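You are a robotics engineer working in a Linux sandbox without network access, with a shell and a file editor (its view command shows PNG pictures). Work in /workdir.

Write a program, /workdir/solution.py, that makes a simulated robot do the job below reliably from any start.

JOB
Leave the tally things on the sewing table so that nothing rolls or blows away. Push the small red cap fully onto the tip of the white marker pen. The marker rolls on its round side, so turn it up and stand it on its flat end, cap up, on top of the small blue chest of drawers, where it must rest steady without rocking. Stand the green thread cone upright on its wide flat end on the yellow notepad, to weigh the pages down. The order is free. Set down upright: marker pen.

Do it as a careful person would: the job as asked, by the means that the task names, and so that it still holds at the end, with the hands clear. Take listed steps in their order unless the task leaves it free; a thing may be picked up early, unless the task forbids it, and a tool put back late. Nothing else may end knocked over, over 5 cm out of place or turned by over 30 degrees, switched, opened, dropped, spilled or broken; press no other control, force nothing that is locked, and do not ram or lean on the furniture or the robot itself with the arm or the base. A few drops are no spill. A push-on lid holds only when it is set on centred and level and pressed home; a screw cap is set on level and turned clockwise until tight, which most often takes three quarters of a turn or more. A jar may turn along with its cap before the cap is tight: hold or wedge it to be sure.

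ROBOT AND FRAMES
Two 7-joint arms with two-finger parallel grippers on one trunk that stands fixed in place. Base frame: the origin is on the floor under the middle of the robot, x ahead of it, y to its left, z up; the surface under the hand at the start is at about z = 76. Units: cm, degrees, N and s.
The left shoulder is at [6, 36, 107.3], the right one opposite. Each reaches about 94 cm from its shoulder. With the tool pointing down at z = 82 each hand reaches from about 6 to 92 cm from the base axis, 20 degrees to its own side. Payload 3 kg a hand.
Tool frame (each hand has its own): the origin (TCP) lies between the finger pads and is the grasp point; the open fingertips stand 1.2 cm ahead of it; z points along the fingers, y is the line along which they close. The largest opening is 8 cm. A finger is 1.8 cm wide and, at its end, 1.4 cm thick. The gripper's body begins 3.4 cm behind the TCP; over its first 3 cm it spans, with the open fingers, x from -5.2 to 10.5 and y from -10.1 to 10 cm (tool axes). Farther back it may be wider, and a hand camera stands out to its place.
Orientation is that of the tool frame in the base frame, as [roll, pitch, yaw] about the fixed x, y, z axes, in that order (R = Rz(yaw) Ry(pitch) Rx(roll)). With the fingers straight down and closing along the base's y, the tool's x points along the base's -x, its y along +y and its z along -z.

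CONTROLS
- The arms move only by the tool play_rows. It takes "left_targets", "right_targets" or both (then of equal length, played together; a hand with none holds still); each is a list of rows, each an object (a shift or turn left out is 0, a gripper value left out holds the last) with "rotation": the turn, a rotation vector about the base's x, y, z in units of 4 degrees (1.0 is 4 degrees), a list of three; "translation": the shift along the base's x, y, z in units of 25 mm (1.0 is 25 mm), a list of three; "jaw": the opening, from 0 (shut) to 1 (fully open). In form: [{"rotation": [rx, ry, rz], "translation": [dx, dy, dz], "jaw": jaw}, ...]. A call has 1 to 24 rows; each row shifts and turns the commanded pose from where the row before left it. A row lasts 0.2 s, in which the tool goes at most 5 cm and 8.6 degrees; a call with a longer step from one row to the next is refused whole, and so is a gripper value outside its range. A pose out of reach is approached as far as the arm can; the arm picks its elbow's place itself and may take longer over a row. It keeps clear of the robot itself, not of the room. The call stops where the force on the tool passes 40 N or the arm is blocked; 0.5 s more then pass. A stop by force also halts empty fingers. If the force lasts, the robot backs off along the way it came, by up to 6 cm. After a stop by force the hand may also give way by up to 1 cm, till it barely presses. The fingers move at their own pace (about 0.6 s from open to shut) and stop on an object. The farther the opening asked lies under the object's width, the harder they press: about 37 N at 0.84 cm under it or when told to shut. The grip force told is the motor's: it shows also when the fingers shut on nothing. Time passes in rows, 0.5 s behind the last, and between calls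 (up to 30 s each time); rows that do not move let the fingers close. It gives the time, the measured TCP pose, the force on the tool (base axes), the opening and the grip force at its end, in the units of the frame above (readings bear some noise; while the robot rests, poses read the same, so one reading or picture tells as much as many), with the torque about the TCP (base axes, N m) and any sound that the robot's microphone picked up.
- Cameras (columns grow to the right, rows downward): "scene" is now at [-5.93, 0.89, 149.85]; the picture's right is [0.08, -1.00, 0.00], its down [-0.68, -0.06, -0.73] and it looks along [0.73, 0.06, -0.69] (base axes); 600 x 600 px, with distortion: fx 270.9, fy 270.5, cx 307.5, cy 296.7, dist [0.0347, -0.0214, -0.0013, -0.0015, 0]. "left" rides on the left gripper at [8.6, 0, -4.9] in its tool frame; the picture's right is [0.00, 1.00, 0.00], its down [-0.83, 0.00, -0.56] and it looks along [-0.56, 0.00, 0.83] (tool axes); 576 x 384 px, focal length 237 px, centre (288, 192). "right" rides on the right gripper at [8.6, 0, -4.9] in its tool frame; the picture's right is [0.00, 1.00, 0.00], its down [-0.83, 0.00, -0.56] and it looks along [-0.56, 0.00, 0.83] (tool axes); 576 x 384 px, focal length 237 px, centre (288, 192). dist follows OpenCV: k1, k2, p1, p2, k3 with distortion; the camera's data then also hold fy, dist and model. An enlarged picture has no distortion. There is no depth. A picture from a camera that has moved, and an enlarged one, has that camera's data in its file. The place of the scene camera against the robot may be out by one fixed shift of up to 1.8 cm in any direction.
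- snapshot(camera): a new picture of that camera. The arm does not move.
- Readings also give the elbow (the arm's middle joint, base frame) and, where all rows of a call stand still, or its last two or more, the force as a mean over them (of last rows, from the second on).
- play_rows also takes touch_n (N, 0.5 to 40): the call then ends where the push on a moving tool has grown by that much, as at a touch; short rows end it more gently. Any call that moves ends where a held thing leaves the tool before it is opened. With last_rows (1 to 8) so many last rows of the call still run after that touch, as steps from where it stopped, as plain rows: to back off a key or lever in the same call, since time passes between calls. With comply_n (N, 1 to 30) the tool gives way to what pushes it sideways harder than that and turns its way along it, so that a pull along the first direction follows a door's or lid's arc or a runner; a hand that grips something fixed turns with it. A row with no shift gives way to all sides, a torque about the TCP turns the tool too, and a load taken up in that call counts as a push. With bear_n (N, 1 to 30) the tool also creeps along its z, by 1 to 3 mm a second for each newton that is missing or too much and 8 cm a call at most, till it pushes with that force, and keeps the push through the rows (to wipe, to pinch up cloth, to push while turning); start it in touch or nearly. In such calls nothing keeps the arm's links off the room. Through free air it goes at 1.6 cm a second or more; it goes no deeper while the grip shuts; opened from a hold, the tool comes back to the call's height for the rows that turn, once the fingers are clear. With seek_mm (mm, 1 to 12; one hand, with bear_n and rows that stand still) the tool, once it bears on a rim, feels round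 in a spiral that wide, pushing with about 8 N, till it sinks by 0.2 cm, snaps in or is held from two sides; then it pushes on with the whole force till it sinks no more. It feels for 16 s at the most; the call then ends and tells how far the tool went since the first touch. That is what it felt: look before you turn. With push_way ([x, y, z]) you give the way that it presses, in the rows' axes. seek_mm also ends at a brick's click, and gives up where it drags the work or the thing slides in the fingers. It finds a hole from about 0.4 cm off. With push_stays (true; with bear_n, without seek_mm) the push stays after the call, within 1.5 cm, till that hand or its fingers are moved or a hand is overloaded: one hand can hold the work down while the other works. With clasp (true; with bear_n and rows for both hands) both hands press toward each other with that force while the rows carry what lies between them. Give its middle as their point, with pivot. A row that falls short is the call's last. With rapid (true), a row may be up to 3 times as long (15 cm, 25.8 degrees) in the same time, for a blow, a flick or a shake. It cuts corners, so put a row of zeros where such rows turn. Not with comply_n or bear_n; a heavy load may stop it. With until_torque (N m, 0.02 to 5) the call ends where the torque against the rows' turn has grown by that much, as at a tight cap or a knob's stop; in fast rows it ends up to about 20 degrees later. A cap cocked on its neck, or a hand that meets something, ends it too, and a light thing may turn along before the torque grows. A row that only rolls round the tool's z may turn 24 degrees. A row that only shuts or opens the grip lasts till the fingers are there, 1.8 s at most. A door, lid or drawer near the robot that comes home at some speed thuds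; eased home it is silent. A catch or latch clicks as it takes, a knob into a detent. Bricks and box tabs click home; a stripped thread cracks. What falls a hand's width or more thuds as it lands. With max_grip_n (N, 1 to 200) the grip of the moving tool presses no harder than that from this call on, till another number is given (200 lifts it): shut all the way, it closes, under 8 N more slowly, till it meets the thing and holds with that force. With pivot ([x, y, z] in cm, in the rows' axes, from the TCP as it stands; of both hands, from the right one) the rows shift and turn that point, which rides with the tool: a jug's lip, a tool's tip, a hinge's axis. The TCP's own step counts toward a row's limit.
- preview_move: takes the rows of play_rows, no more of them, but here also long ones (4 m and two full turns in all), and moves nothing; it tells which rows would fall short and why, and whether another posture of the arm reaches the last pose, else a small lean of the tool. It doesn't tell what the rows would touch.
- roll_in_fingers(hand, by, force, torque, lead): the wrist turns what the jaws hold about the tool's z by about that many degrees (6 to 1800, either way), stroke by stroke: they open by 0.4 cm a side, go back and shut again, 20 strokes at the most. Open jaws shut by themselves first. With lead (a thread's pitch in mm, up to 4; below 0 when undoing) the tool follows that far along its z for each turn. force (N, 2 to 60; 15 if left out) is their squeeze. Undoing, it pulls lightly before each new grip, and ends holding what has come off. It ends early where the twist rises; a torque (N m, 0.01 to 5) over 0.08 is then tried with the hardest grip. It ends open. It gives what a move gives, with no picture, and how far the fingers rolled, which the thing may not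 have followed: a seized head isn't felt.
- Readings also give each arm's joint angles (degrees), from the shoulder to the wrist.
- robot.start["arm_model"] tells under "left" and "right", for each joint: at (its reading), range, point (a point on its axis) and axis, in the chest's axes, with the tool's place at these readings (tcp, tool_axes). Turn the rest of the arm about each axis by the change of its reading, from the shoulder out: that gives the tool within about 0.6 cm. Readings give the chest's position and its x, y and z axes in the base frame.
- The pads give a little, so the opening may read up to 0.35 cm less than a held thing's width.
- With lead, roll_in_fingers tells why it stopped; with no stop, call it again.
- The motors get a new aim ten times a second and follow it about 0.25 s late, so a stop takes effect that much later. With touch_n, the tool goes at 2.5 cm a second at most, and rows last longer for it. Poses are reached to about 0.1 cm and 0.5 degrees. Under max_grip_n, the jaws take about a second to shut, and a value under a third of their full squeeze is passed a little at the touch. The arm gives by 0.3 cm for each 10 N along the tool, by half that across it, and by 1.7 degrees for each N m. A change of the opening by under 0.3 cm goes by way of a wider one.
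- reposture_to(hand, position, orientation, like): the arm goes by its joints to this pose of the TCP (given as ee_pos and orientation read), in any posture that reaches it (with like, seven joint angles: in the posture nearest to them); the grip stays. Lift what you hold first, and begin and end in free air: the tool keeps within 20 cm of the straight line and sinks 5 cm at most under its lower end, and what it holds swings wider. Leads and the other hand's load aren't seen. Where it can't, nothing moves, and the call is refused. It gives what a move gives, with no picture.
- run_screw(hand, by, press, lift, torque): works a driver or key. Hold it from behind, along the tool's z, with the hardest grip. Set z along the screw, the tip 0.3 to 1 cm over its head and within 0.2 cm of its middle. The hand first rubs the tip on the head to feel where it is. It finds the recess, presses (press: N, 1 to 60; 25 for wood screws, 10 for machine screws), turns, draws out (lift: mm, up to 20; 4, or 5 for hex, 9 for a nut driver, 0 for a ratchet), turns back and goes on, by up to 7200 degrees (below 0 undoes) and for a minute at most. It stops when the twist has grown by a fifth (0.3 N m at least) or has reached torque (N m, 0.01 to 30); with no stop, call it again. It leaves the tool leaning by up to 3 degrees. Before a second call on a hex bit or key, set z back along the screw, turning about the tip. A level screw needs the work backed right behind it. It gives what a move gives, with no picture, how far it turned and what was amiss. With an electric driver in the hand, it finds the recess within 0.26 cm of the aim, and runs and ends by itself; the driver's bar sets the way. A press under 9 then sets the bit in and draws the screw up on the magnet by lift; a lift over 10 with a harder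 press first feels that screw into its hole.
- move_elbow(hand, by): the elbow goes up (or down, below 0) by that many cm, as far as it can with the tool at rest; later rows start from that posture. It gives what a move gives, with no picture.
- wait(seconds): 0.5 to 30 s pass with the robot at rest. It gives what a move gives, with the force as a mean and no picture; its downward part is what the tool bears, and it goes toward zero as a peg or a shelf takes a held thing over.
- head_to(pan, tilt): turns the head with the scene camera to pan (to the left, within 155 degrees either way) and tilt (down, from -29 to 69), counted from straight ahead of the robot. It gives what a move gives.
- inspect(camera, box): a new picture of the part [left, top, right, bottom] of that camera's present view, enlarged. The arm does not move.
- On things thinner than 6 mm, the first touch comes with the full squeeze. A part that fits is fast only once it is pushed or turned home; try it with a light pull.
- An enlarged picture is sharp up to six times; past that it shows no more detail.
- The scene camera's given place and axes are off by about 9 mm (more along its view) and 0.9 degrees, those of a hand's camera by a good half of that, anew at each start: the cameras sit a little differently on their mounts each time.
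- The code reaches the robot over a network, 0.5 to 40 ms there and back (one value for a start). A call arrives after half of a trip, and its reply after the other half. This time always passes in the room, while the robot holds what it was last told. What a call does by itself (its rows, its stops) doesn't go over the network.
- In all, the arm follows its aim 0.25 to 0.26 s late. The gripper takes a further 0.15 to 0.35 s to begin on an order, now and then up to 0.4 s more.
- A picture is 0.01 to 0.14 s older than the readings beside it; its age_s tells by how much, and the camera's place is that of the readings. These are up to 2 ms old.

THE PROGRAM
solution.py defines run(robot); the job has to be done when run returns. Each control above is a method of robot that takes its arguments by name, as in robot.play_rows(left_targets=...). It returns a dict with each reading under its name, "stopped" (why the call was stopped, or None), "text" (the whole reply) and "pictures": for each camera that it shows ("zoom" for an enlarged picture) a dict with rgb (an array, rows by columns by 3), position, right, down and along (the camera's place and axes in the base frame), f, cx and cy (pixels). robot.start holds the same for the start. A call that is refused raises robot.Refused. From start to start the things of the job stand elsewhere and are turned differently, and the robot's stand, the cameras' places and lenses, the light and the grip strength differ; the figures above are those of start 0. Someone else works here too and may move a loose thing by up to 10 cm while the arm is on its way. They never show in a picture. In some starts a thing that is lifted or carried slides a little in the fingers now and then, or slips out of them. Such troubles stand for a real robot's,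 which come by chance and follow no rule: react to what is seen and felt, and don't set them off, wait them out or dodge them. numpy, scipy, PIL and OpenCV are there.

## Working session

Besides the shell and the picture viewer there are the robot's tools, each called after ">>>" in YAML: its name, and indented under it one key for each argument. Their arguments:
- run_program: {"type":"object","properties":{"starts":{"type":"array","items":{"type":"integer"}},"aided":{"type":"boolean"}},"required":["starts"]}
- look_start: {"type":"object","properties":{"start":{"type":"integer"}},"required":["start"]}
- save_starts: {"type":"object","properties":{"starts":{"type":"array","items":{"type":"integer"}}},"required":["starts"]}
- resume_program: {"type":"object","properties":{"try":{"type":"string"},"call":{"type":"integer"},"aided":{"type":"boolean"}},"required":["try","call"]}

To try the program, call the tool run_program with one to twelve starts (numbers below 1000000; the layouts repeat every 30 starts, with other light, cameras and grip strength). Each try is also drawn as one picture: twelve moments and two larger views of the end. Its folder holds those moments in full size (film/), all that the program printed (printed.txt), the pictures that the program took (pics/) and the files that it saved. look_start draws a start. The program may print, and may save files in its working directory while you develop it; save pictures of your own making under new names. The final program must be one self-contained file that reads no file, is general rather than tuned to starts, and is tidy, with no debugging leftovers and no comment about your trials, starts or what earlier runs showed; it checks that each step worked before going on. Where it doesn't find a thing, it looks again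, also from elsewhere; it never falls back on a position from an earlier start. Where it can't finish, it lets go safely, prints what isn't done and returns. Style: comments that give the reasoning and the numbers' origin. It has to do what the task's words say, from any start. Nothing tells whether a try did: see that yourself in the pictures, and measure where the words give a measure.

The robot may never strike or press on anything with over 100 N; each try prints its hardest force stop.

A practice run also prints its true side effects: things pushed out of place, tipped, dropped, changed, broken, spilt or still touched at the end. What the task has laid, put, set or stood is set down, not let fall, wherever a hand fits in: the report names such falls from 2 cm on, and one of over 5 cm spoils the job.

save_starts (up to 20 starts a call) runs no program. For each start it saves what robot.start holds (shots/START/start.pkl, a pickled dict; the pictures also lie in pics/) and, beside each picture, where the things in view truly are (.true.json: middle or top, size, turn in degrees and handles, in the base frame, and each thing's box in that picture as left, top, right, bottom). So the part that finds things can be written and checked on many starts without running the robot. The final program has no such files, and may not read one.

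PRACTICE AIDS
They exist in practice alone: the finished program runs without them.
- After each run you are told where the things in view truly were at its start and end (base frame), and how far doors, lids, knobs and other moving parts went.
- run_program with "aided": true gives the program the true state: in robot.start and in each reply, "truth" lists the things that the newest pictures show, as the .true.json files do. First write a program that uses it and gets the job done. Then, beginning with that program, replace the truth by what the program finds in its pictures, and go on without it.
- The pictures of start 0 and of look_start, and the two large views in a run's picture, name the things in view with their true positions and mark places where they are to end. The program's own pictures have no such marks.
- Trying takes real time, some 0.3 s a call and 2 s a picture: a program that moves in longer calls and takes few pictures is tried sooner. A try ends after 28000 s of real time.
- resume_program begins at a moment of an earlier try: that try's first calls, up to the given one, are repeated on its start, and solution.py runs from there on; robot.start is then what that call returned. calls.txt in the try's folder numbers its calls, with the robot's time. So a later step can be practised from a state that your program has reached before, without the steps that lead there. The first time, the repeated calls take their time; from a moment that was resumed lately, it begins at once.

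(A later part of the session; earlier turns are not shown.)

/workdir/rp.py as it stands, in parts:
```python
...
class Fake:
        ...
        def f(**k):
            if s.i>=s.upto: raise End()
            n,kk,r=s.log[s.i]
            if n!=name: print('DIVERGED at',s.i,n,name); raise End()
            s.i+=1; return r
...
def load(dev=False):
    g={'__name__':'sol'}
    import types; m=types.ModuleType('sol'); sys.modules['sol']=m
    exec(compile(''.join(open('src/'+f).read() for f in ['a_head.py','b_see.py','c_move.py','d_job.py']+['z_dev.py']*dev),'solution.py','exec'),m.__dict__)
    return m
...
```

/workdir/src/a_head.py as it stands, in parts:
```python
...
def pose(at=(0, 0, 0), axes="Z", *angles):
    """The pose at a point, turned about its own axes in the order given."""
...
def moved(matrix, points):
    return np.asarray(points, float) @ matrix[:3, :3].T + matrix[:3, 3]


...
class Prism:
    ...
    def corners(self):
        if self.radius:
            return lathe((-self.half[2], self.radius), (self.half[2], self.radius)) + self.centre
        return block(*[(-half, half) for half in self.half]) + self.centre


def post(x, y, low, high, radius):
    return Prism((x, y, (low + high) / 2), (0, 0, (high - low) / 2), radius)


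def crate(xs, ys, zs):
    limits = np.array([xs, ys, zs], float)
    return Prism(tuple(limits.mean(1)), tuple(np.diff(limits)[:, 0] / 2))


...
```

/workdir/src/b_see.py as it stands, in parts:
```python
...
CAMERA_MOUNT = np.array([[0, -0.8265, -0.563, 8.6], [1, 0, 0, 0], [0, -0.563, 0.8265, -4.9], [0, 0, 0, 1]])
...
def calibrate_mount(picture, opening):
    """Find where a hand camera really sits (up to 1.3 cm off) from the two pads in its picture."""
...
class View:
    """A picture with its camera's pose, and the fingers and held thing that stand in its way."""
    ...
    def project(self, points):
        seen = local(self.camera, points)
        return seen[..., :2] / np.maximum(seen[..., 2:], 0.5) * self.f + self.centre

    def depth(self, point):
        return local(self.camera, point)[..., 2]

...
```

View /tmp/m1004.png

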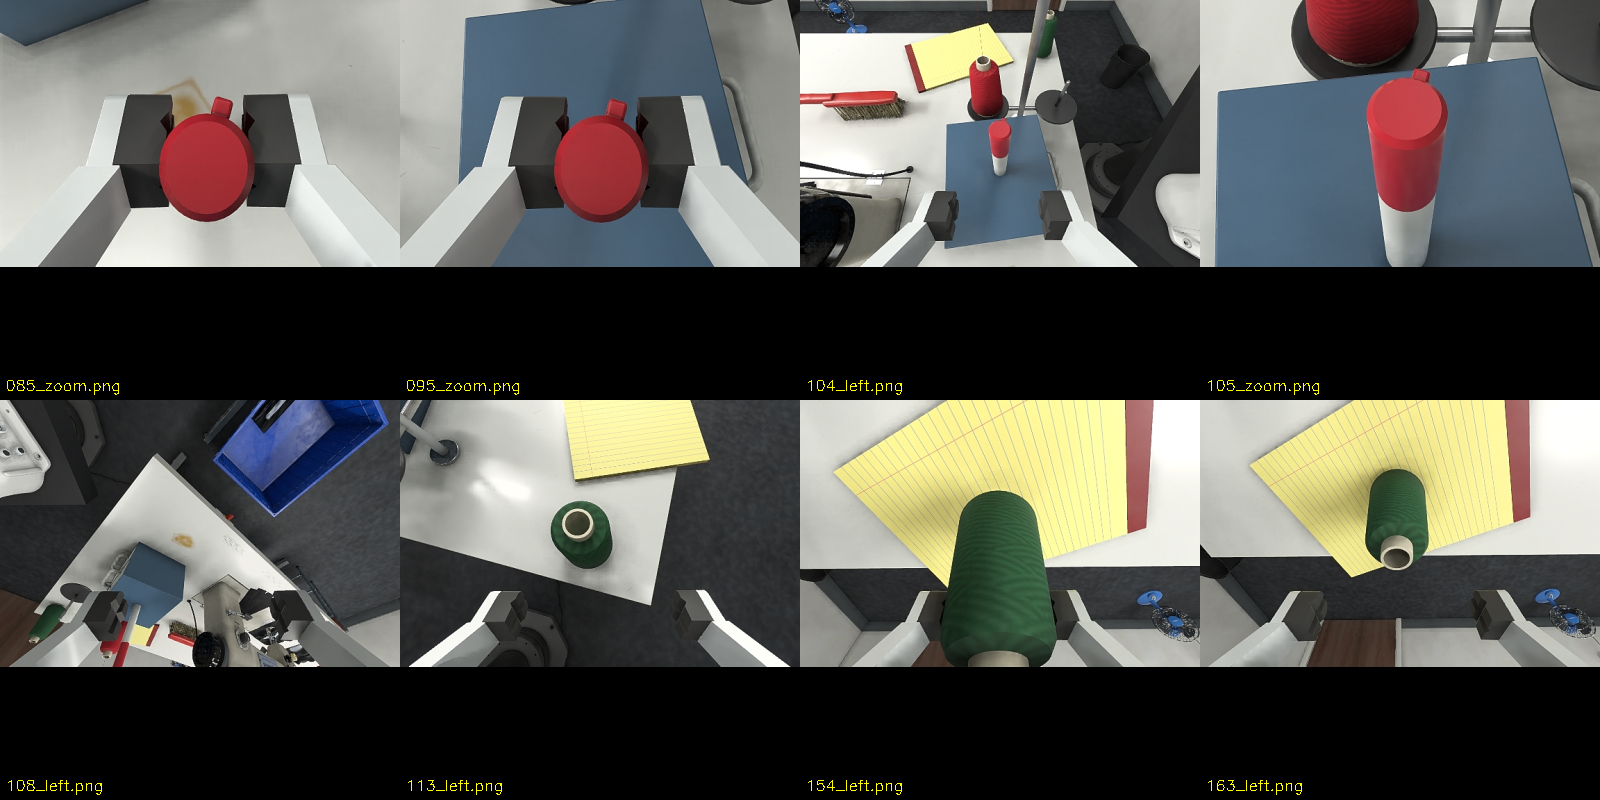

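```bash
cd /workdir && cat src/b_see.py
```

```text
# ------------------------------------------------------------------------------------ seeing

# The hand camera on the tool as built: columns are the picture's right, down and line of view.
CAMERA_MOUNT = np.array([[0, -0.8265, -0.563, 8.6], [1, 0, 0, 0], [0, -0.563, 0.8265, -4.9], [0, 0, 0, 1]])
# Corners of the dark face that a finger pad turns to the camera; y counts from the gripping face.
PAD_FACE = np.array([[0.94, 0.89, 1.02], [0.7, 0.02, 1.18], [0.94, 0, -0.52], [1.0, 0.91, -0.55]])
FINGER_PARTS = [block((-1.0, 1.0), (-0.03, 1.45), (-1.0, 1.25)),
                np.vstack([block((-1.0, 1.05), (0, 1.5), (-0.6,)), block((-1.1, 1.1), (0.2, 3.0), (-3.6,))])]
HAND_FRONT = block((-2.2, 2.2), (-10, 10), (-4.4, -3.4))      # shows at the foot of the picture


def finger_points(points, opening):
    """The same points on both fingers, in the tool frame."""
    return [(points + (0, opening / 2, 0)) * (1, side, 1) for side in (1, -1)]


def calibrate_mount(picture, opening):
    """Find where a hand camera really sits (up to 1.3 cm off) from the two pads in its picture."""
    grey = np.log(cv2.GaussianBlur(picture["rgb"].astype(np.float32).mean(2), (0, 0), 0.8) + 8)
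    slopes = [cv2.Sobel(grey, cv2.CV_32F, 1 - k, k) / 8 for k in (0, 1)]

    def pixels(seen):
        return seen[..., :2] / seen[..., 2:] * picture["f"] + (picture["cx"], picture["cy"])

    points, normals = [], []
    for face in finger_points(PAD_FACE, opening):
        corners = pixels(local(CAMERA_MOUNT, face))
        for i in range(4):
            normal = (corners[i] - corners[i - 1])[::-1] * (1, -1)
            normal *= np.sign(normal @ (corners[i] - corners.mean(0))) / np.linalg.norm(normal)
            points.append(np.linspace(face[i - 1], face[i], 12)[1:-1])
            normals.append(np.tile(normal, (10, 1)))
    points, normals = local(CAMERA_MOUNT, np.vstack(points)), np.vstack(normals)

    def contrast(seen):
        # The face is darker than all around it; tanh keeps one strong edge from deciding alone.
        at = np.moveaxis(pixels(seen)[..., ::-1] - 0.5, -1, 0)
        rise = sum(map_coordinates(slopes[k], at, order=1) * normals[:, k] for k in (0, 1))
        return np.tanh(rise / 0.12).mean(-1)

    across = np.arange(-1.2, 1.21, 0.06)
    shifts = np.stack(np.meshgrid(across, across, np.arange(-1.68, 1.7, 0.12)), -1).reshape(-1, 3)
    first = np.r_[shifts[contrast(points - shifts[:, None]).argmax()], 0]
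    simplex = first + np.vstack([np.zeros(4), np.diag([0.05, 0.05, 0.05, 0.5])])
    result = minimize(lambda x: -contrast(local(pose(x[:3], "Z", x[3]), points)), first, method="Nelder-Mead",
                      options={"initial_simplex": simplex, "xatol": 2e-3, "fatol": 1e-4})
    return CAMERA_MOUNT @ pose(result.x[:3], "Z", result.x[3])


def white_gains(picture):
    """Gains that take out a camera's colour cast: most of what is bright here is grey or white."""
    pixels = picture["rgb"][::4, ::4].reshape(-1, 3).astype(np.float32)
    top, low = pixels.max(1), pixels.min(1)
    grey = pixels[(top < 245) & (low > 70) & (low > 0.7 * top)]
    return np.median(grey[:, 1:2] / grey, 0) if len(grey) > 50 else np.ones(3, np.float32)


class View:
    """A picture with its camera's pose, and the fingers and held thing that stand in its way."""

    def __init__(self, picture, camera, gains, hand=(), load=None):
        self.camera, self.hand, self.load = camera, list(hand), load or {}
        self.f, self.centre = picture["f"], np.array([picture["cx"], picture["cy"]])
        rgb = picture["rgb"]
        if picture.get("dist") is not None:
            lens = np.array([[self.f, 0, self.centre[0]], [0, self.f, self.centre[1]], [0, 0, 1]])
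            rgb = cv2.undistort(rgb, lens, np.array(picture["dist"], float))
        # Overexposed white has lost its cast, so the gains must not give it the opposite one.
        balanced = np.minimum(rgb * gains, 255 * gains.min())
        self.image = cv2.GaussianBlur(balanced.astype(np.float32), (0, 0), 0.8)
        self.size = np.array(rgb.shape[1::-1])
        self.masks = {}

    def project(self, points):
        seen = local(self.camera, points)
        return seen[..., :2] / np.maximum(seen[..., 2:], 0.5) * self.f + self.centre

    def depth(self, point):
        return local(self.camera, point)[..., 2]

    def hit(self, pixels, height):
        """Where the rays through pixels meet a level plane (far away, if they never do)."""
        flat = (np.asarray(pixels, float) - self.centre) / self.f
        rays = np.concatenate([flat, np.ones_like(flat[..., :1])], -1) @ self.camera[:3, :3].T
        return self.camera[:3, 3] + rays * (height - self.camera[2, 3]) / np.minimum(rays[..., 2:], -1e-3)

    def paint(self, parts):
        canvas = np.zeros(self.size[::-1], np.uint8)
        for part in parts:
            if self.depth(part).max() > 1:
                hull = cv2.convexHull(np.clip(self.project(part) - 0.5, -2e4, 2e4).astype(np.float32))
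                cv2.fillConvexPoly(canvas, np.round(hull * 16).astype(np.int32), 1, shift=4)
        return canvas > 0

    def mask(self, colour):
        """Pixels of a colour. Shares of the brightness are used, so that shade does not matter."""
        if colour not in self.masks:
            r, g, b = np.moveaxis(self.image, -1, 0)
            if colour == "red":
                strength = r - np.maximum(g, b)
                gate = strength > np.maximum(0.25 * r, 12)
            elif colour == "green":
                strength = g - np.maximum(r, b)
                gate = strength > 0.13 * g + 1.8       # under the hand the cone is all but black
            elif colour == "yellow":
                strength = np.minimum(r, g) - b
                gate = (strength > 0.14 * g) & (g > 0.88 * r) & (g > 70)
            else:   # slate: its green lies half way from red to blue, that of the blue crate near red
                strength = b - r
                gate = (strength > 8 + 0.035 * b) & (g - r > 0.3 * strength) & (g - r < 0.75 * strength)
            # A blurred edge lies where the colour has fallen to half of what it is just inside.
            inside = cv2.dilate(np.where(gate, strength, 0), np.ones((5, 5)))
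            self.masks[colour] = (inside > 0) & (strength > 0.5 * inside)
        return self.masks[colour]

    def outside(self, parts, pixels):
        """Signed distance in pixels from the joint outline of convex parts."""
        distances = []
        for part in parts:
            hull = cv2.convexHull(self.project(part).astype(np.float32))[:, 0].astype(float)
            normals = (np.roll(hull, -1, 0) - hull)[:, ::-1] * (1, -1)
            normals /= np.maximum(np.linalg.norm(normals, axis=1, keepdims=True), 1e-9)
            distances.append((pixels @ normals.T - (normals * hull).sum(1)).max(1))
        return np.min(distances, 0)


# What other things may do to a pixel, as bits: show the same colour there, or stand in front.
ALIKE, HIDDEN = 1, 2


def outline(mask, cover):
    """Points (column, row, veiled) on the edge of a mask, leaving out those of other things of its colour.

    A veiled point may be where something in front begins: the thing reaches at least that far.
    """
    alike, hidden = (cv2.dilate(cover & bit, np.ones((5, 5))) > 0 for bit in (ALIKE, HIDDEN))
    rows, columns = np.nonzero((mask[1:] != mask[:-1]) & ~alike[1:])
    level = np.c_[columns + 0.5, rows + 1.0, hidden[rows, columns]]
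    rows, columns = np.nonzero((mask[:, 1:] != mask[:, :-1]) & ~alike[:, 1:])
    return np.vstack([level, np.c_[columns + 1.0, rows + 0.5, hidden[rows, columns]]])


def fit(view, shape, points, pose_of, first, spread, slack=0.5):
    """Move a model until its outline runs through the points; returns its pose.

    pose_of turns parameters into a pose, and spread is how far each is expected from first.
    The tolerance narrows from slack times the thing's width, so that edges of other things drop
    out. Points inside the outline count less, as glare and unknown things in front make such edges.
    """
    def distances(x):
        matrix = pose_of(x)
        beyond = view.outside([moved(matrix, part) for part in shape.coloured], points[:, :2])
        # The colour also ends where pale faces and plain parts begin.
        for part in shape.pale_faces(matrix, view.camera[:3, 3]) + [moved(matrix, part) for part in shape.plain]:
            rim = -view.outside([part], points[:, :2])
            beyond = np.where(np.abs(rim) < np.abs(beyond), rim, beyond)
        return np.where(points[:, 2], np.maximum(beyond, 0), beyond)

    x, spread = np.array(first, float), np.array(spread, float)
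    width = np.ptp(view.project(moved(pose_of(x), np.vstack(shape.coloured))), axis=0).min()
    points = points[::len(points) // 200 + 1]
    for tolerance in np.geomspace(max(slack * width, 3), max(0.015 * width, 1.5), 12) if len(points) >= 10 else ():
        now = distances(x)
        slopes = np.array([distances(x + step) - now for step in np.diag(spread * 0.004)]).T / 0.004
        # Neighbouring points err together, so all of them count as some 60 separate ones.
        weights = np.where(now < 0, 0.6, 1) / (1 + (now / tolerance) ** 2) ** 2 * 60 / len(points) / tolerance ** 2
        stiffness = slopes.T @ (weights[:, None] * slopes) + np.eye(len(x))
        x -= spread * np.linalg.solve(stiffness, slopes.T @ (weights * now) + (x - first) / spread)
    return pose_of(x)


def misfit(view, shape, matrix, cover, spill_counts=True):
    """Share of a thing's area, at this pose, on which picture and model disagree; infinite if unseen.

    They disagree where the colour leaves gaps in the model, and where it spills over its outline.
    """
    parts = [moved(matrix, part) for part in shape.coloured]
    if view.depth(parts[0]).min() < 1:
        return np.inf
    camera, heights = local(matrix, view.camera[:3, 3])[2], shape.coloured[0][:, 2]
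    in_front = [part for part in shape.plain
                if (camera < heights.min() if part[:, 2].mean() < heights.min() else camera > heights.max())]
    drawn, mask = view.paint(parts), view.mask(shape.colour)
    model = drawn & (cover & HIDDEN == 0) & ~view.paint([moved(matrix, part) for part in in_front])
    whole = cv2.contourArea(cv2.convexHull(view.project(parts[0]).astype(np.float32)))
    if model.sum() < max(0.3 * whole, 8):
        return np.inf
    labels = cv2.connectedComponents(mask.astype(np.uint8))[1]
    spill = np.isin(labels, np.unique(labels[model & mask])) & ~drawn & (cover & ALIKE == 0)
    gaps = model & ~mask
    # Pale faces leave holes in the colour, and glare may do so anywhere on the smooth chest.
    pale = view.paint(shape.pale_faces(matrix, view.camera[:3, 3]))
    excused = np.where(pale, 0.9, 0.5 * (shape is CHEST))[gaps].sum()
    # What is half hidden is easier to match wrongly.
    doubt = 0.2 * max(1 - (model & (cover == 0)).sum() / whole, 0)
    return (spill_counts * spill.sum() + gaps.sum() - excused) / model.sum() + doubt


def wrong_end(view, matrix):
    """Whether the cap's end that faces the camera belies a pose. Its outline is much the same either way round."""
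    eye = local(matrix, view.camera[:3, 3]) - CAP.middle
    if abs(eye[2]) - CAP_HEIGHT / 2 < 0.15 * np.linalg.norm(eye):       # neither end shows
        return False
    mouth = eye[2] < 0
    rings = [view.project(moved(matrix, lathe((0 if mouth else CAP_HEIGHT, radius)))) for radius in (0.2, 0.72)]
    middle, rim = (np.median(map_coordinates(view.image[..., 0], ring.T[::-1] - 0.5, order=1)) for ring in rings)
    return mouth != (middle < 0.88 * rim)       # the bore is a third darker than its rim, the top is even


def best(results):
    """The (misfit, pose) with the least misfit."""
    return min(results, key=lambda result: result[0], default=(np.inf, None))


def find_table(views):
    """The pose of the middle of the table's front edge, from its bright rim against the floor."""
    points, inward, weights = [], [], []
    for view in views:
        grey = cv2.GaussianBlur(view.image.min(2), (0, 0), 1.0)
        level = (np.log(grey + 10) * 45).astype(np.uint8)
        rows, columns = np.nonzero(cv2.Canny(level, 40, 70) & (cv2.dilate(grey, np.ones((7, 7))) > 95))
        along = np.dstack([cv2.Sobel(grey, cv2.CV_32F, 0, 1), -cv2.Sobel(grey, cv2.CV_32F, 1, 0)])[rows, columns]
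        pixels = np.c_[columns, rows] + 0.5
        at = view.hit(pixels, TABLE_Z)[:, :2]
        along = view.hit(pixels + along / (np.hypot(*along.T)[:, None] + 1e-6), TABLE_Z)[:, :2] - at
        near = np.hypot(*at.T) < 140
        points.append(at[near])
        inward.append((along[:, ::-1] * (1, -1) / (np.hypot(*along.T)[:, None] + 1e-9))[near])
        # The scene camera's place is known three times worse than that of a hand's.
        weights.append(np.full(near.sum(), 1.0 if view.hand else 0.3))
    points, inward, weights = np.vstack(points), np.vstack(inward), np.concatenate(weights)

    def vote(offsets, chosen, low, high):
        edges = np.arange(low, high, 0.5)
        counts = np.histogram(offsets[chosen], edges, weights=weights[chosen])[0]
        votes = np.convolve(counts, [0.5, 1, 1, 1, 0.5], "same")
        return votes.max(), edges[votes.argmax()] + 0.25

    results = []
    for yaw in np.arange(-120, 120, 0.5):
        axes = pose((0, 0, 0), "Z", yaw)[:2, :2]
        (x, y), (to_x, to_y) = (points @ axes).T, (inward @ axes).T
        front_votes, front = vote(x, to_x > 0.97, 25, 85)
        side_votes, middle = vote(y + np.sign(to_y) * TABLE_HALF_WIDTH, (np.abs(to_y) > 0.97) & (x > front), -30, 30)
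        results.append((np.sqrt(front_votes * side_votes), yaw, front, middle))
    votes, yaw, front, middle = max(results)
    # Both a front and a side edge must have shown over some 40 pixels.
    return pose((0, 0, TABLE_Z), "Z", yaw) @ pose((front, middle, 0)) if votes > 40 else None


def stands(matrix):
    return matrix[2, 2] > 0.9


class Scene:
    """What is known of the table and of where the loose things are."""

    def __init__(self, table):
        self.table = table
        self.things = {}
        self.last_seen = {}     # where a thing that has gone from sight may still be

    def forget(self, shape):
        self.last_seen[shape] = self.things.pop(shape)

    def remove(self, shape):
        """Take a thing off the table's plan; returns the pose it had."""
        self.last_seen.pop(shape, None)
        return self.things.pop(shape)

    def from_edge(self, points):
        """How far in from the nearest edge of the table points lie."""
        x, y, _ = np.moveaxis(local(self.table, points), -1, 0)
        return np.minimum(x, TABLE_HALF_WIDTH - np.abs(y))

    def on_table(self, point):
        """Whether a point lies in the part of the table that is searched, give or take 3 cm."""
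        return self.from_edge(point) > -3 and local(self.table, point)[0] < WORK_DEPTH

    def over(self, base, point, margin=0.0):
        """Whether a point lies over the chest or the pad, that far in from its edge."""
        return base in self.things and bool(
            (np.abs(local(self.things[base], point)[:2]) < np.array(base.prisms[0].half[:2]) - margin).all())

    def bases(self, point):
        """Those of chest and pad that lie under a point."""
        return [base for base in (CHEST, PAD) if self.over(base, point) and point[2] > TABLE_Z + base.height - 0.5]

    def floor(self, point):
        """Height of the surface that something at this point rests on."""
        return TABLE_Z + max((base.height for base in self.bases(point)), default=0)

    def obstacles(self, skip=()):
        things = {**self.last_seen, **self.things}
        return [(self.table, FITTINGS)] + [(things[shape], shape.prisms) for shape in things if shape not in skip]

    def room(self, points, skip):
        """The distance from points to the nearest obstacle."""
        return np.min([prism.distance(local(matrix, points))
                       for matrix, prisms in self.obstacles(skip) for prism in prisms], 0)

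    def lookalikes(self, shape):
        """Corner points of the things outside the job that have this thing's colour."""
        parts = [moved(self.table, prism.corners()) for prism in RED_FITTINGS]
        parts += [moved(self.things[PAD], end) for end in BINDING if PAD in self.things]
        return parts if shape.colour == "red" else []

    def cover(self, view, shape, point):
        """What the known things do to each pixel, for a thing at this point."""
        solids = [moved(self.table, prism.corners()) for prism in FITTINGS]
        alike = self.lookalikes(shape)
        # The camera looks in between the fingers, so they hide nothing of a slim thing that they hold.
        hiding = view.hand[:1] if shape in view.load and shape is not CONE else list(view.hand)
        for other, matrix in {**self.things, **view.load}.items():
            if other not in (shape, PAD) and not self.over(other, point):
                (hiding if other in view.load else solids).extend(other.parts(matrix))
                if other.colour == shape.colour:
                    alike += [surroundings(part, matrix, 0.2) for part in other.coloured]
        eye = view.camera[:3, 3]
        hiding += [solid for solid in solids if shape not in view.load and
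                   (shape is PAD or np.hypot(*(solid.mean(0) - eye)[:2]) < np.hypot(*(point - eye)[:2]))]
        return (ALIKE * view.paint(alike) + HIDDEN * view.paint(hiding)).astype(np.uint8)

    def agreement(self, view, shape):
        """The misfit of a thing at the place where it is thought to be, and the part of it due to gaps."""
        if shape not in self.things:
            return np.inf, np.inf
        matrix = self.things[shape]
        cover = self.cover(view, shape, moved(matrix, shape.middle))
        return misfit(view, shape, matrix, cover), misfit(view, shape, matrix, cover, spill_counts=False)

    def patches(self, view, shape):
        """Where patches of the right colour and size lie, as (point, height of the surface under it)."""
        held = [part for other, matrix in view.load.items() for part in other.parts(matrix)]
        mask = view.mask(shape.colour) & ~view.paint(held + self.lookalikes(shape))
        _, _, stats, centres = cv2.connectedComponentsWithStats(mask.astype(np.uint8))
        size = np.ptp(shape.coloured[0], axis=0)
        broadside = size.prod() / size.min()
        rises = [shape.middle[2]] + ([shape.lying[0]] if shape.lying else [])
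        found = []
        for area, centre in zip(stats[1:, cv2.CC_STAT_AREA], centres[1:] + 0.5):
            for floor in (TABLE_Z, TABLE_Z + PAD.height, TABLE_Z + CHEST.height) if shape.lying else (TABLE_Z,):
                points = [view.hit(centre, floor + rise) for rise in rises]
                # Seen end on or half hidden it is much smaller, and the chest shows up to three faces.
                points = [point for point in points if self.on_table(point)
                          and (not shape.lying or self.floor(point) == floor)
                          and area >= 8 and 0.12 < area * (view.depth(point) / view.f) ** 2 / broadside < 2.5]
                found += [(point, floor) for point in points[:1]]
        return found

    def match(self, view, shape, point, floor):
        """The best (misfit, pose) for a thing that rests on the floor given and shows at this point."""
        cover = self.cover(view, shape, point)
        reach = 1.3 * np.ptp(shape.coloured[0], axis=0).max() * view.f / view.depth(point)
        points = outline(view.mask(shape.colour), cover)
        points = points[np.linalg.norm(points[:, :2] - view.project(point), axis=1) < reach]
        # A guess is (height of the origin, lean, heading, spin, slack, handicap, the point's height over the middle).
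        guesses = [(floor, 0, 0, spin, 0.5, 0.01, 0) for spin in shape.spins]
        if shape is CHEST:      # seen from the front, only its top shows the colour
            guesses += [(floor, 0, 0, spin, 0.2, 0.01, shape.middle[2]) for spin in shape.spins]
        if shape is CONE and PAD in self.things:        # with its foot half on the pad it leans away from it
            away = heading_of(point - self.things[PAD][:3, 3])
            guesses += [(TABLE_Z + rise, lean, away, 0, 0.5, 0.04, 0) for rise, lean in ((0.5, 8), (0.9, 15))]
        if shape.lying:
            lying = (floor + shape.lying[0], shape.lying[1])
            guesses += [(*lying, heading, spin, 0.5, 0.01, 0) for heading in range(0, 360, 60) for spin in shape.spins]
        if shape in self.things:
            # The known pose wins a tie: a clip before or behind the cap does not show in its outline.
            known = self.things[shape]
            if stands(known):
                guesses.append((floor, 0, 0, heading_of(known[:3, 0]), 0.15, 0, 0))
            else:
                guesses.append((*lying, heading_of(known[:3, 2]), heading_of(known[2, :2] * (-1, 1)), 0.15, 0, 0))
        results = []
        for origin, lean, heading, spin, slack, handicap, above in guesses if len(points) >= 10 else ():
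            height = origin + shape.middle[2] * np.cos(np.radians(lean))
            at = view.hit(view.project(point), height + above)

            def pose_of(x):
                return pose((x[0], x[1], height), "ZYZ", x[2], lean, x[3]) @ pose(-shape.middle)

            if height > view.camera[2, 3] - 1:
                continue
            spread = (5, 5, 40 if lean else 1e-3, 40)
            matrix = fit(view, shape, points, pose_of, (*at[:2], heading, spin), spread, slack)
            if not stands(matrix):      # from afar it can look the same lying and standing; standing is the safer guess
                handicap += 0.002 * view.depth(at) + 0.06 * (shape is CAP and wrong_end(view, matrix))
            elif lean and (self.over(PAD, matrix[:3, 3], 2) or not self.over(PAD, matrix[:3, 3], -4)):
                continue
            if self.on_table(moved(matrix, shape.middle)):
                results.append((misfit(view, shape, matrix, cover) + handicap, matrix))
        return best(results)

    def match_held(self, view, shape, tool, hold):
        """The best (misfit, hold) for a thing in the fingers that was last seen at this hold.

        Flat pads let a thing slide down along them and turn about the line of the grip, but hardly
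        otherwise; it may also have been pushed aside as they shut. Such a change is believed only
        where it explains the picture clearly better.
        """
        cover = self.cover(view, shape, moved(tool @ hold, shape.middle))
        points = outline(view.mask(shape.colour), cover)
        down = -UP @ tool[:3, :3] * (1, 0, 1)

        def result(slide, turn, spread, slack):
            def pose_of(x):
                return tool @ pose(x[:3], "YXZ", *x[3:6]) @ hold @ pose((0, 0, 0), "Z", x[6])

            first = (*(slide * down), turn, 0, 0, 0)
            near = view.outside([surroundings(np.vstack(shape.coloured), pose_of(first), 1.0)], points[:, :2]) < 0
            matrix = fit(view, shape, points[near], pose_of, first, spread, slack)
            return misfit(view, shape, matrix, cover), np.linalg.inv(tool) @ matrix

        error, kept = result(0, 0, (0.15, 0.1, 0.15, 0.7, 0.5, 0.5, 15), 0.15)
        slips = [result(slide, turn, (1, 0.1, 1, 15, 0.5, 0.5, 15), 0.4)
                 for slide in (0, 1, 2.5) for turn in (0, -20, 20) if error > 0.04]
        slips.append(result(0, 0, (0.6, 0.1, 0.6, 0.7, 0.5, 0.5, 15), 0.3))
        if shape is CONE:       # so thick a thing may also stay askew between the pads
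            slips.append(result(0, 0, (0.6, 0.3, 0.6, 5, 8, 8, 15), 0.3))
        return best(slips) if 1.2 * best(slips)[0] + 0.05 < error else (error, kept)
```

```bash
cd /workdir && cat t_drop3.py; echo ------; cat t_cap80.py; echo ------; cat build.sh; echo -----; cat src/z_dev.py; echo ----; cat ed.py; cat lg.sh; sed -n 1,60p t_plan.py
```

```text
"""whole recovery from a dropped thing, with the kinematic stand-in"""
from t_plan import *
import t_plan,collections,io,contextlib
seed=int(sys.argv[1]); rng=np.random.default_rng(seed+100); out=collections.defaultdict(list)
exec(open('t_drop.py').read().split('out=collections.defaultdict(list)\n')[1].split('for s in range')[0])
def give(self,arm):
    M=arm.pose@arm.hold; M[2,3]-=min(p[:,2].min() for p in arm.load.parts(M))-76
    self.scene.things[arm.load]=M; arm.load=arm.hold=None; arm.link.readings[arm.name+'_opening']=4.5
    arm.go([shifted(arm.aim,UP*np.clip(CLEAR_Z-arm.aim[2],4,12))]); OUT.append('LAID')
Job.give_up_load=give
Scene.forget=lambda s,sh:None
_lg=Job.let_go
for s in range(seed%2,30,2):
  for kind in sys.argv[2:]:
    j=setup(s); th=j.scene.things; c0=th[CAP][:3,3]; mid=moved(th[PEN],PEN.middle); spot=j.free_spots(PEN,mid)[0][0]; step=j.marker_step
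    if kind!='cone': th[CONE]=pose(j.spots_on(PAD)[0][0])
    if kind=='pen': sh=PEN; th[PEN]=lay(j,PEN,moved(th[PEN],UP*6),spot,4)
    if kind=='cap': sh=CAP; th[PEN]=pose(spot); th[CAP]=lay(j,CAP,c0,spot,4)
    if kind=='capped': sh=CAPPED; del th[PEN],th[CAP]; th[CAPPED]=lay(j,CAPPED,spot,th[CHEST][:3,3],5); j.loose=[CHEST,CONE,PAD,CAPPED]
    if kind=='cone': sh=CONE; th[CONE]=lay(j,CONE,th[CONE][:3,3],th[PAD][:3,3],4); step=j.cone_step
    M0=th[sh].copy(); p=moved(th[sh],UP*sh.height/2); gap=CHEST.prisms[0].distance(local(th[CHEST],p))
    OUT.clear(); f=io.StringIO()
    with contextlib.redirect_stdout(f): ok=j.attempt(step)
    n=OUT.count('LAID')
    out[kind].append(('ok'+'L'*n) if ok else f"[{s}:FAIL{'L'*n}(gap{gap:.0f},{np.round(local(j.scene.table,p)).astype(int).tolist()},h{heading_of(M0[:3,2]):.0f}) {f.getvalue().strip().splitlines()[-1][9:50]}]")

    print(kind,s,out[kind][-1],flush=True)
------
from t_plan import *
np.set_printoptions(precision=1)
j=setup(20); th=j.scene.things
print('table',j.scene.table[:3,3]); print({s.name:(local(j.scene.table,M[:3,3]),round(heading_of(M[:3,0]))) for s,M in th.items()})
th[CONE]=pose(j.spots_on(PAD)[0][0]); th[PEN]=pose((68.9,34,76))
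for h in (-13+90,-13-90,-13,167):
    th[CAP]=pose((63.9,9.6,76.9),'ZY',h,90)@pose(-UP*2.35)
    for a in j.arms:
        print(h,a.name,j.plan(a,CAP,8.0,[]))
------
#!/bin/bash
cd /workdir
if [ "$1" = final ]; then cat src/a_head.py src/b_see.py src/c_move.py src/d_job.py > solution.py
else cat src/a_head.py src/b_see.py src/c_move.py src/d_job.py src/z_dev.py $1 > solution.py; fi
python3 -c "import ast;ast.parse(open('solution.py').read())"
-----


# ======================= DEV HOOKS
import pickle, time, traceback
np.set_printoptions(precision=2, suppress=True, linewidth=200)
_N = {PEN: 'marker pen', CAP: 'marker cap', CHEST: 'small parts chest', CONE: 'green thread cone', PAD: 'tally pad', CAPPED: 'marker pen'}
_LOG = []; _T = {}; _S = {'depth': 0, 'n': 0, 'link': None}
_F = []; _print = print
def dprint(*a): _F.append(' '.join(map(str, a)))
_P = set()
def print(*a, **k):
    dprint('>>', *a)
    if a not in _P: _P.add(a); _print(*a, **k)
_H = {}
def _slips(n, name, r):
    for arm in _S.get('arms', []):
        if not arm.load or name != 'play_rows' or arm.opening > 7:
            if not arm.load: _H.pop(arm.name, None)
            continue
        t = _T.get(_N[arm.load])
        if not t or t.get('when') != r.get('time'): continue
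        now = (arm.load, local(arm.pose, t['centre']))
        old = _H.get(arm.name)
        if old and old[0] is now[0] and np.linalg.norm(old[1] - now[1]) > 0.3:
            dprint(f"      #{n} SLIP {arm.load.name} by {now[1] - old[1]} z {t['centre']} tilt {t['tilt']} open {arm.opening} F {arm.reading('grip_force')} t={r['time']}")
        _H[arm.name] = now
def _moves(n, r):
    for t in r.get('truth') or []:
        old = _T.get(t['name'])
        held = [_N[a.load] for a in _S.get('arms', []) if a.load] + ['marker cap'] * any(a.load is CAPPED for a in _S.get('arms', []))
        if old and t['name'] in _N.values() and t['name'] not in held and np.linalg.norm(np.subtract(old['centre'], t['centre'])) > 1:
            dprint(f"      #{n} MOVED {t['name']} {old['centre']} {old.get('yaw')} -> {t['centre']} {t.get('yaw')} tilt {t.get('tilt')} t={r.get('time')}")
_init = Job.__init__
def _jinit(self, robot): _init(self, robot); _S['arms'] = self.arms
Job.__init__ = _jinit
_call = Link.call
def _tcall(self, name, **k):
    r = _call(self, name, **k); _S['n'] += 1; _S['link'] = self
    _moves(_S['n'], r)
    for t in r.get('truth') or []: _T[t['name']] = dict(t, when=r.get('time'))
    _slips(_S['n'], name, r)
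    _LOG.append((name, k, r))
    if r.get('stopped') or 'heard' in r['text'] or 'out of reach' in r['text']:
        dprint('      #%d' % _S['n'], 'STOP', r.get('stopped'), [l for l in r['text'].split('\n') if 'heard' in l or 'out of reach' in l])
    return r
Link.call = _tcall
def _err(shape, M):
    t = _T.get(_N[shape])
    if M is None or t is None: return 'n/a'
    c = moved(M, UP * (6.1 if shape is CAPPED else shape.height / 2) + (np.array([.17, 0, 0]) if shape is CAP else 0))
    return f"err {c - t['centre']} tilt {np.degrees(np.arccos(np.clip(M[2,2],-1,1))):.1f}/{t['tilt']} at {t['centre']}"
def _wrap(cls, name, after=None):
    f = getattr(cls, name)
    def g(self, *a, **k):
        t0 = time.process_time(); _S['depth'] += 1
        try: r = f(self, *a, **k)
        finally: _S['depth'] -= 1
        dprint('  ' * _S['depth'] + f"#{_S['n']} {name} {time.process_time() - t0:.1f}s", after(self, r, *a, **k) if after else '')
        return r
    setattr(cls, name, g)
def _hold(arm):
    H = arm.hold; a = H[:3, 2]; s = -H[:3, 3] @ a
    return f"along {s:.2f} off {moved(H, UP * s)} ang {np.degrees(np.arctan2(a[0], -a[2])):.1f} {np.degrees(np.arcsin(a[1])):.1f} clipy {H[1,0]:.2f} open {arm.opening}"
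_wrap(Job, 'look', lambda s, r, arm, view=None: arm.name + ' ' + ' | '.join(f"{sh.name[:5]} {_err(sh, M).split(' tilt')[0]}{'' if stands(M) else 'L'}" for sh, M in s.scene.things.items()))
_wrap(Job, 'focus', lambda s, r, arm, shape, p=None: f"{shape.name} {r} {_err(shape, s.scene.things.get(shape))}")
_wrap(Job, 'check_hold', lambda s, r, arm, p=None: f"{arm.load.name} {_hold(arm)} {_err(arm.load, arm.pose @ arm.hold)}")
_wrap(Job, 'plan', lambda s, r, arm, shape, o, st: f"{arm.name} {shape.name} {[tuple(np.round(g[[3,5]]).astype(int).tolist()) for g in r[0]]} {np.round(r[1])}")
_wrap(Job, 'slip_on', lambda s, r, arm: f"{r} pen {_T.get('marker pen',{}).get('centre')} {_T.get('marker pen',{}).get('tilt')} cap {_T.get('marker cap',{}).get('centre')}")
_wrap(Arm, 'travel', lambda s, r, *a, **k: f"{s.name} #{r} {s.aim} q {np.round(s.reading('joint angles')).astype(int)} t={s.link.readings['time']}")
for _n in ('take', 'set_down', 'press_home', 'peer', 'recover', 'give_up_load', 'lay_anew', 'make_way'): _wrap(Job, _n)
_run = run
def run(robot):
    for t in robot.start.get('truth') or []: _T[t['name']] = t
    try: _run(robot)
    except Exception: traceback.print_exc(file=__import__('sys').stdout)
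    finally:
        pickle.dump((robot.start, _LOG), open('log.pkl', 'wb')); open('dev.txt', 'w').write('\n'.join(_F) + '\n')
        _print('\n'.join([l.strip()[:110] for l in _F if 'SLIP' in l or 'MOVED' in l][:4]))
----
A,B,C,D,Z='src/a_head.py','src/b_see.py','src/c_move.py','src/d_job.py','src/z_dev.py'
def sub(f,a,b):
    s=open(f).read(); assert s.count(a)==1,(f,s.count(a),a); open(f,'w').write(s.replace(a,b))
def between(f,a,b,new):
    s=open(f).read(); i=s.index(a); j=s.index(b,i) if b else len(s); open(f,'w').write(s[:i]+new+s[j:])
#!/bin/bash
# lg.sh RUN START : condensed log
f=$(ls -d runs/$(printf %03d $1)_start$2)
( [ -f $f/dev.txt ] && cat $f/dev.txt || cat $f/printed.txt ) | grep -v 'binding strip' | grep -v '^  File\|^    [a-z~^]\|^ *[~^]' | sed 's/the force on the tool changed by as much as was asked; the commanded pose now lies on the row.s line, as far along as the tool got/TOUCH/; s/ err//g; s/  */ /g; s/ 0\. \]/]/g' | cut -c1-${3:-200}
"""Planner test with true poses and a kinematic stand-in for the robot."""
from rp import *
import json,time
np.set_printoptions(precision=0,suppress=True,linewidth=200)
m=load(); globals().update({k:v for k,v in m.__dict__.items() if not k.startswith('__')})
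N={'marker pen':PEN,'marker cap':CAP,'small parts chest':CHEST,'green thread cone':CONE,'tally pad':PAD}
class Rb:
    Refused=KeyError
def setup(s):
    d=pickle.load(open(f'shots/{s}/start.pkl','rb')); r=Rb(); r.start=d; j=Job(r)
    th={}
    for c in('left','right','scene'):
        for t in json.load(open(f'shots/{s}/pics/000_{c}.true.json'))['things']: th[t['name']]=t
    yaw=45 if s==14 else 0
    T=pose(np.array(th['marker cap']['centre'])*[1,1,0]+[0,0,76],'Z',yaw)@pose((-6,-19.8,0))
    j.scene=Scene(T)
    for a,o in zip(j.arms,j.arms[::-1]): a.scene,a.other=j.scene,o
    for n,sh in N.items():
        t=th[n]; M=(pose(t['centre'],'ZY',t['yaw']+90,90) if sh is PEN else pose(t['centre'],'Z',t['yaw']+90*(sh is CAP)))@pose(-UP*sh.height/2)
        if sh is CAP: M=M@pose((-.2,0,0))
        j.scene.things[sh]=M
    return j
OUT=[]
def play(self,stances,opening=None,cm=3.,degrees=7.,**o):
    steps=subdivide(np.vstack([self.aim,stances]),2,6)
    if self.load and len(stances)==4 and np.linalg.norm((steps[-1]-self.aim)[:2])>5 and self.load is not CONE: OUT.append('~'+'/'.join('%.0f,%.0f'%(self.scene.from_edge(p[:3]),p[2]-76) for p in np.array(stances)[[0,1,3]]))
    q,miss,_=self.chain.follow(self.reading('joint angles')[None],steps[None])
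    self.aim=steps[-1]; T=tool_pose(self.aim); R=self.link.readings
    R[self.name+'_joint angles']=q[0,-1]; R[self.name+'_ee_pos']=T[:3,3]; R[self.name+'_orientation']=Rotation.from_matrix(T[:3,:3]).as_euler('xyz',degrees=True)
    if opening is not None: R[self.name+'_opening']=opening
    if miss.max()>.5: OUT.append('MISS%.1f'%miss.max())
    if o.get('touch_n')==2:
        self.aim=shifted(self.aim,UP*1.2); R[self.name+'_ee_pos']=self.aim[:3]; return 'touch'
def grip(self,o,**k): self.link.readings[self.name+'_opening']=o or self.width
Job.survey=lambda s:None
Arm.play=play; Arm.grip=grip
Job.look=lambda *a:None; Job.check_hold=lambda *a:None; Job.press_home=lambda s,arm:arm.go([shifted(arm.aim,-UP*1.5)]) or True; Arm.close_up=lambda *a:None
def focus(self,arm,shape,p=None): arm.width=GRIPS[shape].width; return True
Job.focus=focus
_t=Arm.travel
def travel(self,goals,opening=None,**k):
    a=self.aim; p=None
    i=_t(self,goals,opening)
    c=self.cost(self.aim[None,None].repeat(2,1),self.reading('joint angles'),self.opening,self.scene.obstacles(),self.load and (self.load,self.hold))[0][0]
    if np.abs(a-self.aim)[:2].max()>1 or abs(a[2]-self.aim[2])<.1: OUT.append(f"{self.name[0]}{'#%d'%i if i else ''}{self.aim[[0,1,3,5]].round().astype(int).tolist()}c{c:.0f}".replace(' ',''))
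    return i
Arm.travel=travel
if __name__=='__main__':
  for s in map(int,sys.argv[1:]) if len(sys.argv)>1 else range(30):
    j=setup(s); OUT.clear(); t0=time.time()
    try:
        OUT.append(str(j.run()))
    except Trouble as e: OUT.append('TROUBLE '+str(e))
    print(s,' '.join(OUT),'%.0fs'%(time.time()-t0),flush=True)
```

```bash
cd /workdir && cp -r src src_bak8 && cp solution.py solution_run036.py && cat rp.py && cat runs/036_start1005/pics/123_left.json | head -50 | tr -d '\n ' && sed -n 1,30p t_drop.py && ls runs | grep -E '_start80$'
```

```text
"""Replay a logged run against the current sources (as far as the calls agree)."""
import pickle,sys,numpy as np
class End(BaseException): pass
class Fake:
    class Refused(Exception): pass
    def __init__(s,d,upto=None):
        s.start,s.log=pickle.load(open(d+'/log.pkl','rb')); s.i=0; s.upto=upto or len(s.log)
    def __getattr__(s,name):
        def f(**k):
            if s.i>=s.upto: raise End()
            n,kk,r=s.log[s.i]
            if n!=name: print('DIVERGED at',s.i,n,name); raise End()
            s.i+=1; return r
        return f
def load(dev=False):
    g={'__name__':'sol'}
    import types; m=types.ModuleType('sol'); sys.modules['sol']=m
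    exec(compile(''.join(open('src/'+f).read() for f in ['a_head.py','b_see.py','c_move.py','d_job.py']+['z_dev.py']*dev),'solution.py','exec'),m.__dict__)
    return m
def job_at(d,upto,dev=False):
    m=load(dev); r=Fake(d,upto); j=m.Job(r)
    try: j.run()
    except End: pass
    return m,j
{"position":[55.09,24.92,105.47],"right":[0.7659,0.6429,-0.0026],"down":[0.4207,-0.4983,0.7581],"along":[0.4861,-0.5817,-0.6521],"f":236.8,"cx":288.0,"cy":192.0,"age_s":0.072}"""feasibility of picking up dropped things"""
from t_plan import *
import collections
seed=int(sys.argv[1]); rng=np.random.default_rng(seed); out=collections.defaultdict(list)
def lay(j,sh,a,b,spread):
    sc=j.scene
    while True:
        p=a+(b-a)*rng.uniform()+np.r_[rng.normal(0,spread,2),0]; p[2]=95; fl=sc.floor(p)
        M=pose((p[0],p[1],fl+sh.lying[0]),'ZYZ',rng.uniform(0,360),sh.lying[1],rng.uniform(0,360))@pose(-UP*sh.height/2)
        pts=moved(M,np.outer(np.linspace(0,sh.height,7),UP))
        if not all(sc.from_edge(q)>1 for q in pts[2:5]): continue
        if min(pr.distance(local(X,pts)).min() for X,prs in sc.obstacles(skip=(sh,PAD)) for pr in prs)<sh.lying[0]-.05: continue
        if fl>80 and not sc.over(CHEST,p,1.5): continue
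        return M
for s in range(seed,30,2):
  for kind in sys.argv[2:]:
    j=setup(s); th=j.scene.things; c0=th[CAP][:3,3]; mid=moved(th[PEN],PEN.middle); spot=j.free_spots(PEN,mid)[0][0]
    if kind=='pen': sh=PEN; th[PEN]=lay(j,PEN,moved(th[PEN],UP*6),spot,4); st=lambda:[(j.free_spots(PEN,mid),0)]
    if kind=='cap': sh=CAP; th[PEN]=pose(spot); th[CAP]=lay(j,CAP,c0,spot,4); st=lambda:[([(j.neck_top(),0)],0)]
    if kind=='capped': sh=CAPPED; del th[PEN],th[CAP]; th[CAPPED]=lay(j,CAPPED,spot,th[CHEST][:3,3],5); st=lambda:[(j.spots_on(CHEST),0)]
    if kind=='cone': sh=CONE; th[CONE]=lay(j,CONE,th[CONE][:3,3],th[PAD][:3,3],4); st=lambda:[(j.spots_on(PAD),0)]
    p=moved(th[sh],sh.middle)
    full=any(len(j.plan(a,sh,st())) for a in j.nearest_arms(p))
    bare=full or any(len(j.plan(a,sh,[])) for a in j.nearest_arms(p))
    gap=CHEST.prisms[0].distance(local(th[CHEST],moved(th[sh],UP*sh.height/2)))
    out[kind].append('ok' if full else f"{s}:{'stage' if bare else 'GRIP'}({gap:.0f},z{p[2]:.0f})")
for k,v in out.items(): print(k,' '.join(v))
032_start80
033_start80
```

```bash
cd /workdir && cat > ov_stand.py <<'EOF'
from rp import *
import json,cv2,glob
m=load(); globals().update({k:v for k,v in m.__dict__.items() if not k.startswith('__')})
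def pic(f):
    d=json.load(open(f[:-4]+'.json')); d['rgb']=cv2.imread(f)[...,::-1].copy(); return d
def cam(d):
    M=np.eye(4); M[:3]=np.c_[d['right'],d['down'],d['along'],d['position']]; return M
def views(run,hand,names):
    mount=calibrate_mount(pic(f'{run}/pics/000_{hand}.png'),7.98)
    return [(n,pic(f'{run}/pics/{n}.png'),mount) for n in names]
MODEL=[post(14.5,-4,0,53,0.7),post(14.5,-4,0,0.5,2.4),post(7.5,-4,6.6,7.2,5.0),post(21.5,-4,6.6,7.2,5.0),post(7.5,-4,6,14.2,0.35),crate((7.5,21.5),(-4.4,-3.6),(5.8,6.6))]
if __name__=='__main__':
  ims=[]
  for run,T,hand,names in [('runs/036_start1005',pose((57,5,76)),'left',['118_left','119_zoom','123_left','133_zoom','041_right','051_right'])]:
    for n in names:
        h='right' if 'right' in n else hand
        (_,d,mount),=views(run,h,[n])
        v=View(d,cam(d)@np.linalg.inv(CAMERA_MOUNT)@mount,np.ones(3,np.float32))
        S=3; im=cv2.resize(d['rgb'][...,::-1],None,fx=S,fy=S,interpolation=cv2.INTER_CUBIC)
        for p in MODEL:
            c=moved(T,p.corners())
            if v.depth(c).min()<1: c=c.copy(); c[:,2]=np.minimum(c[:,2],92)
            cv2.polylines(im,[cv2.convexHull((v.project(c)*S).astype(np.int32))],True,(0,255,0),1)
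        c=(v.project(moved(T,(14.5,-4,4)))*S).astype(int)
        if 'zoom' in n: im=cv2.resize(im,(750,500))
        else:
            x=int(np.clip(c[0]-375,0,im.shape[1]-750)); y=int(np.clip(c[1]-250,0,im.shape[0]-500)); im=im[y:y+500,x:x+750]
        ims.append(im)
  cv2.imwrite('/tmp/ov.png',np.vstack([np.hstack(ims[i:i+2]) for i in range(0,len(ims),2)]))
EOF
python3 ov_stand.py
```

```text
(no output)
```

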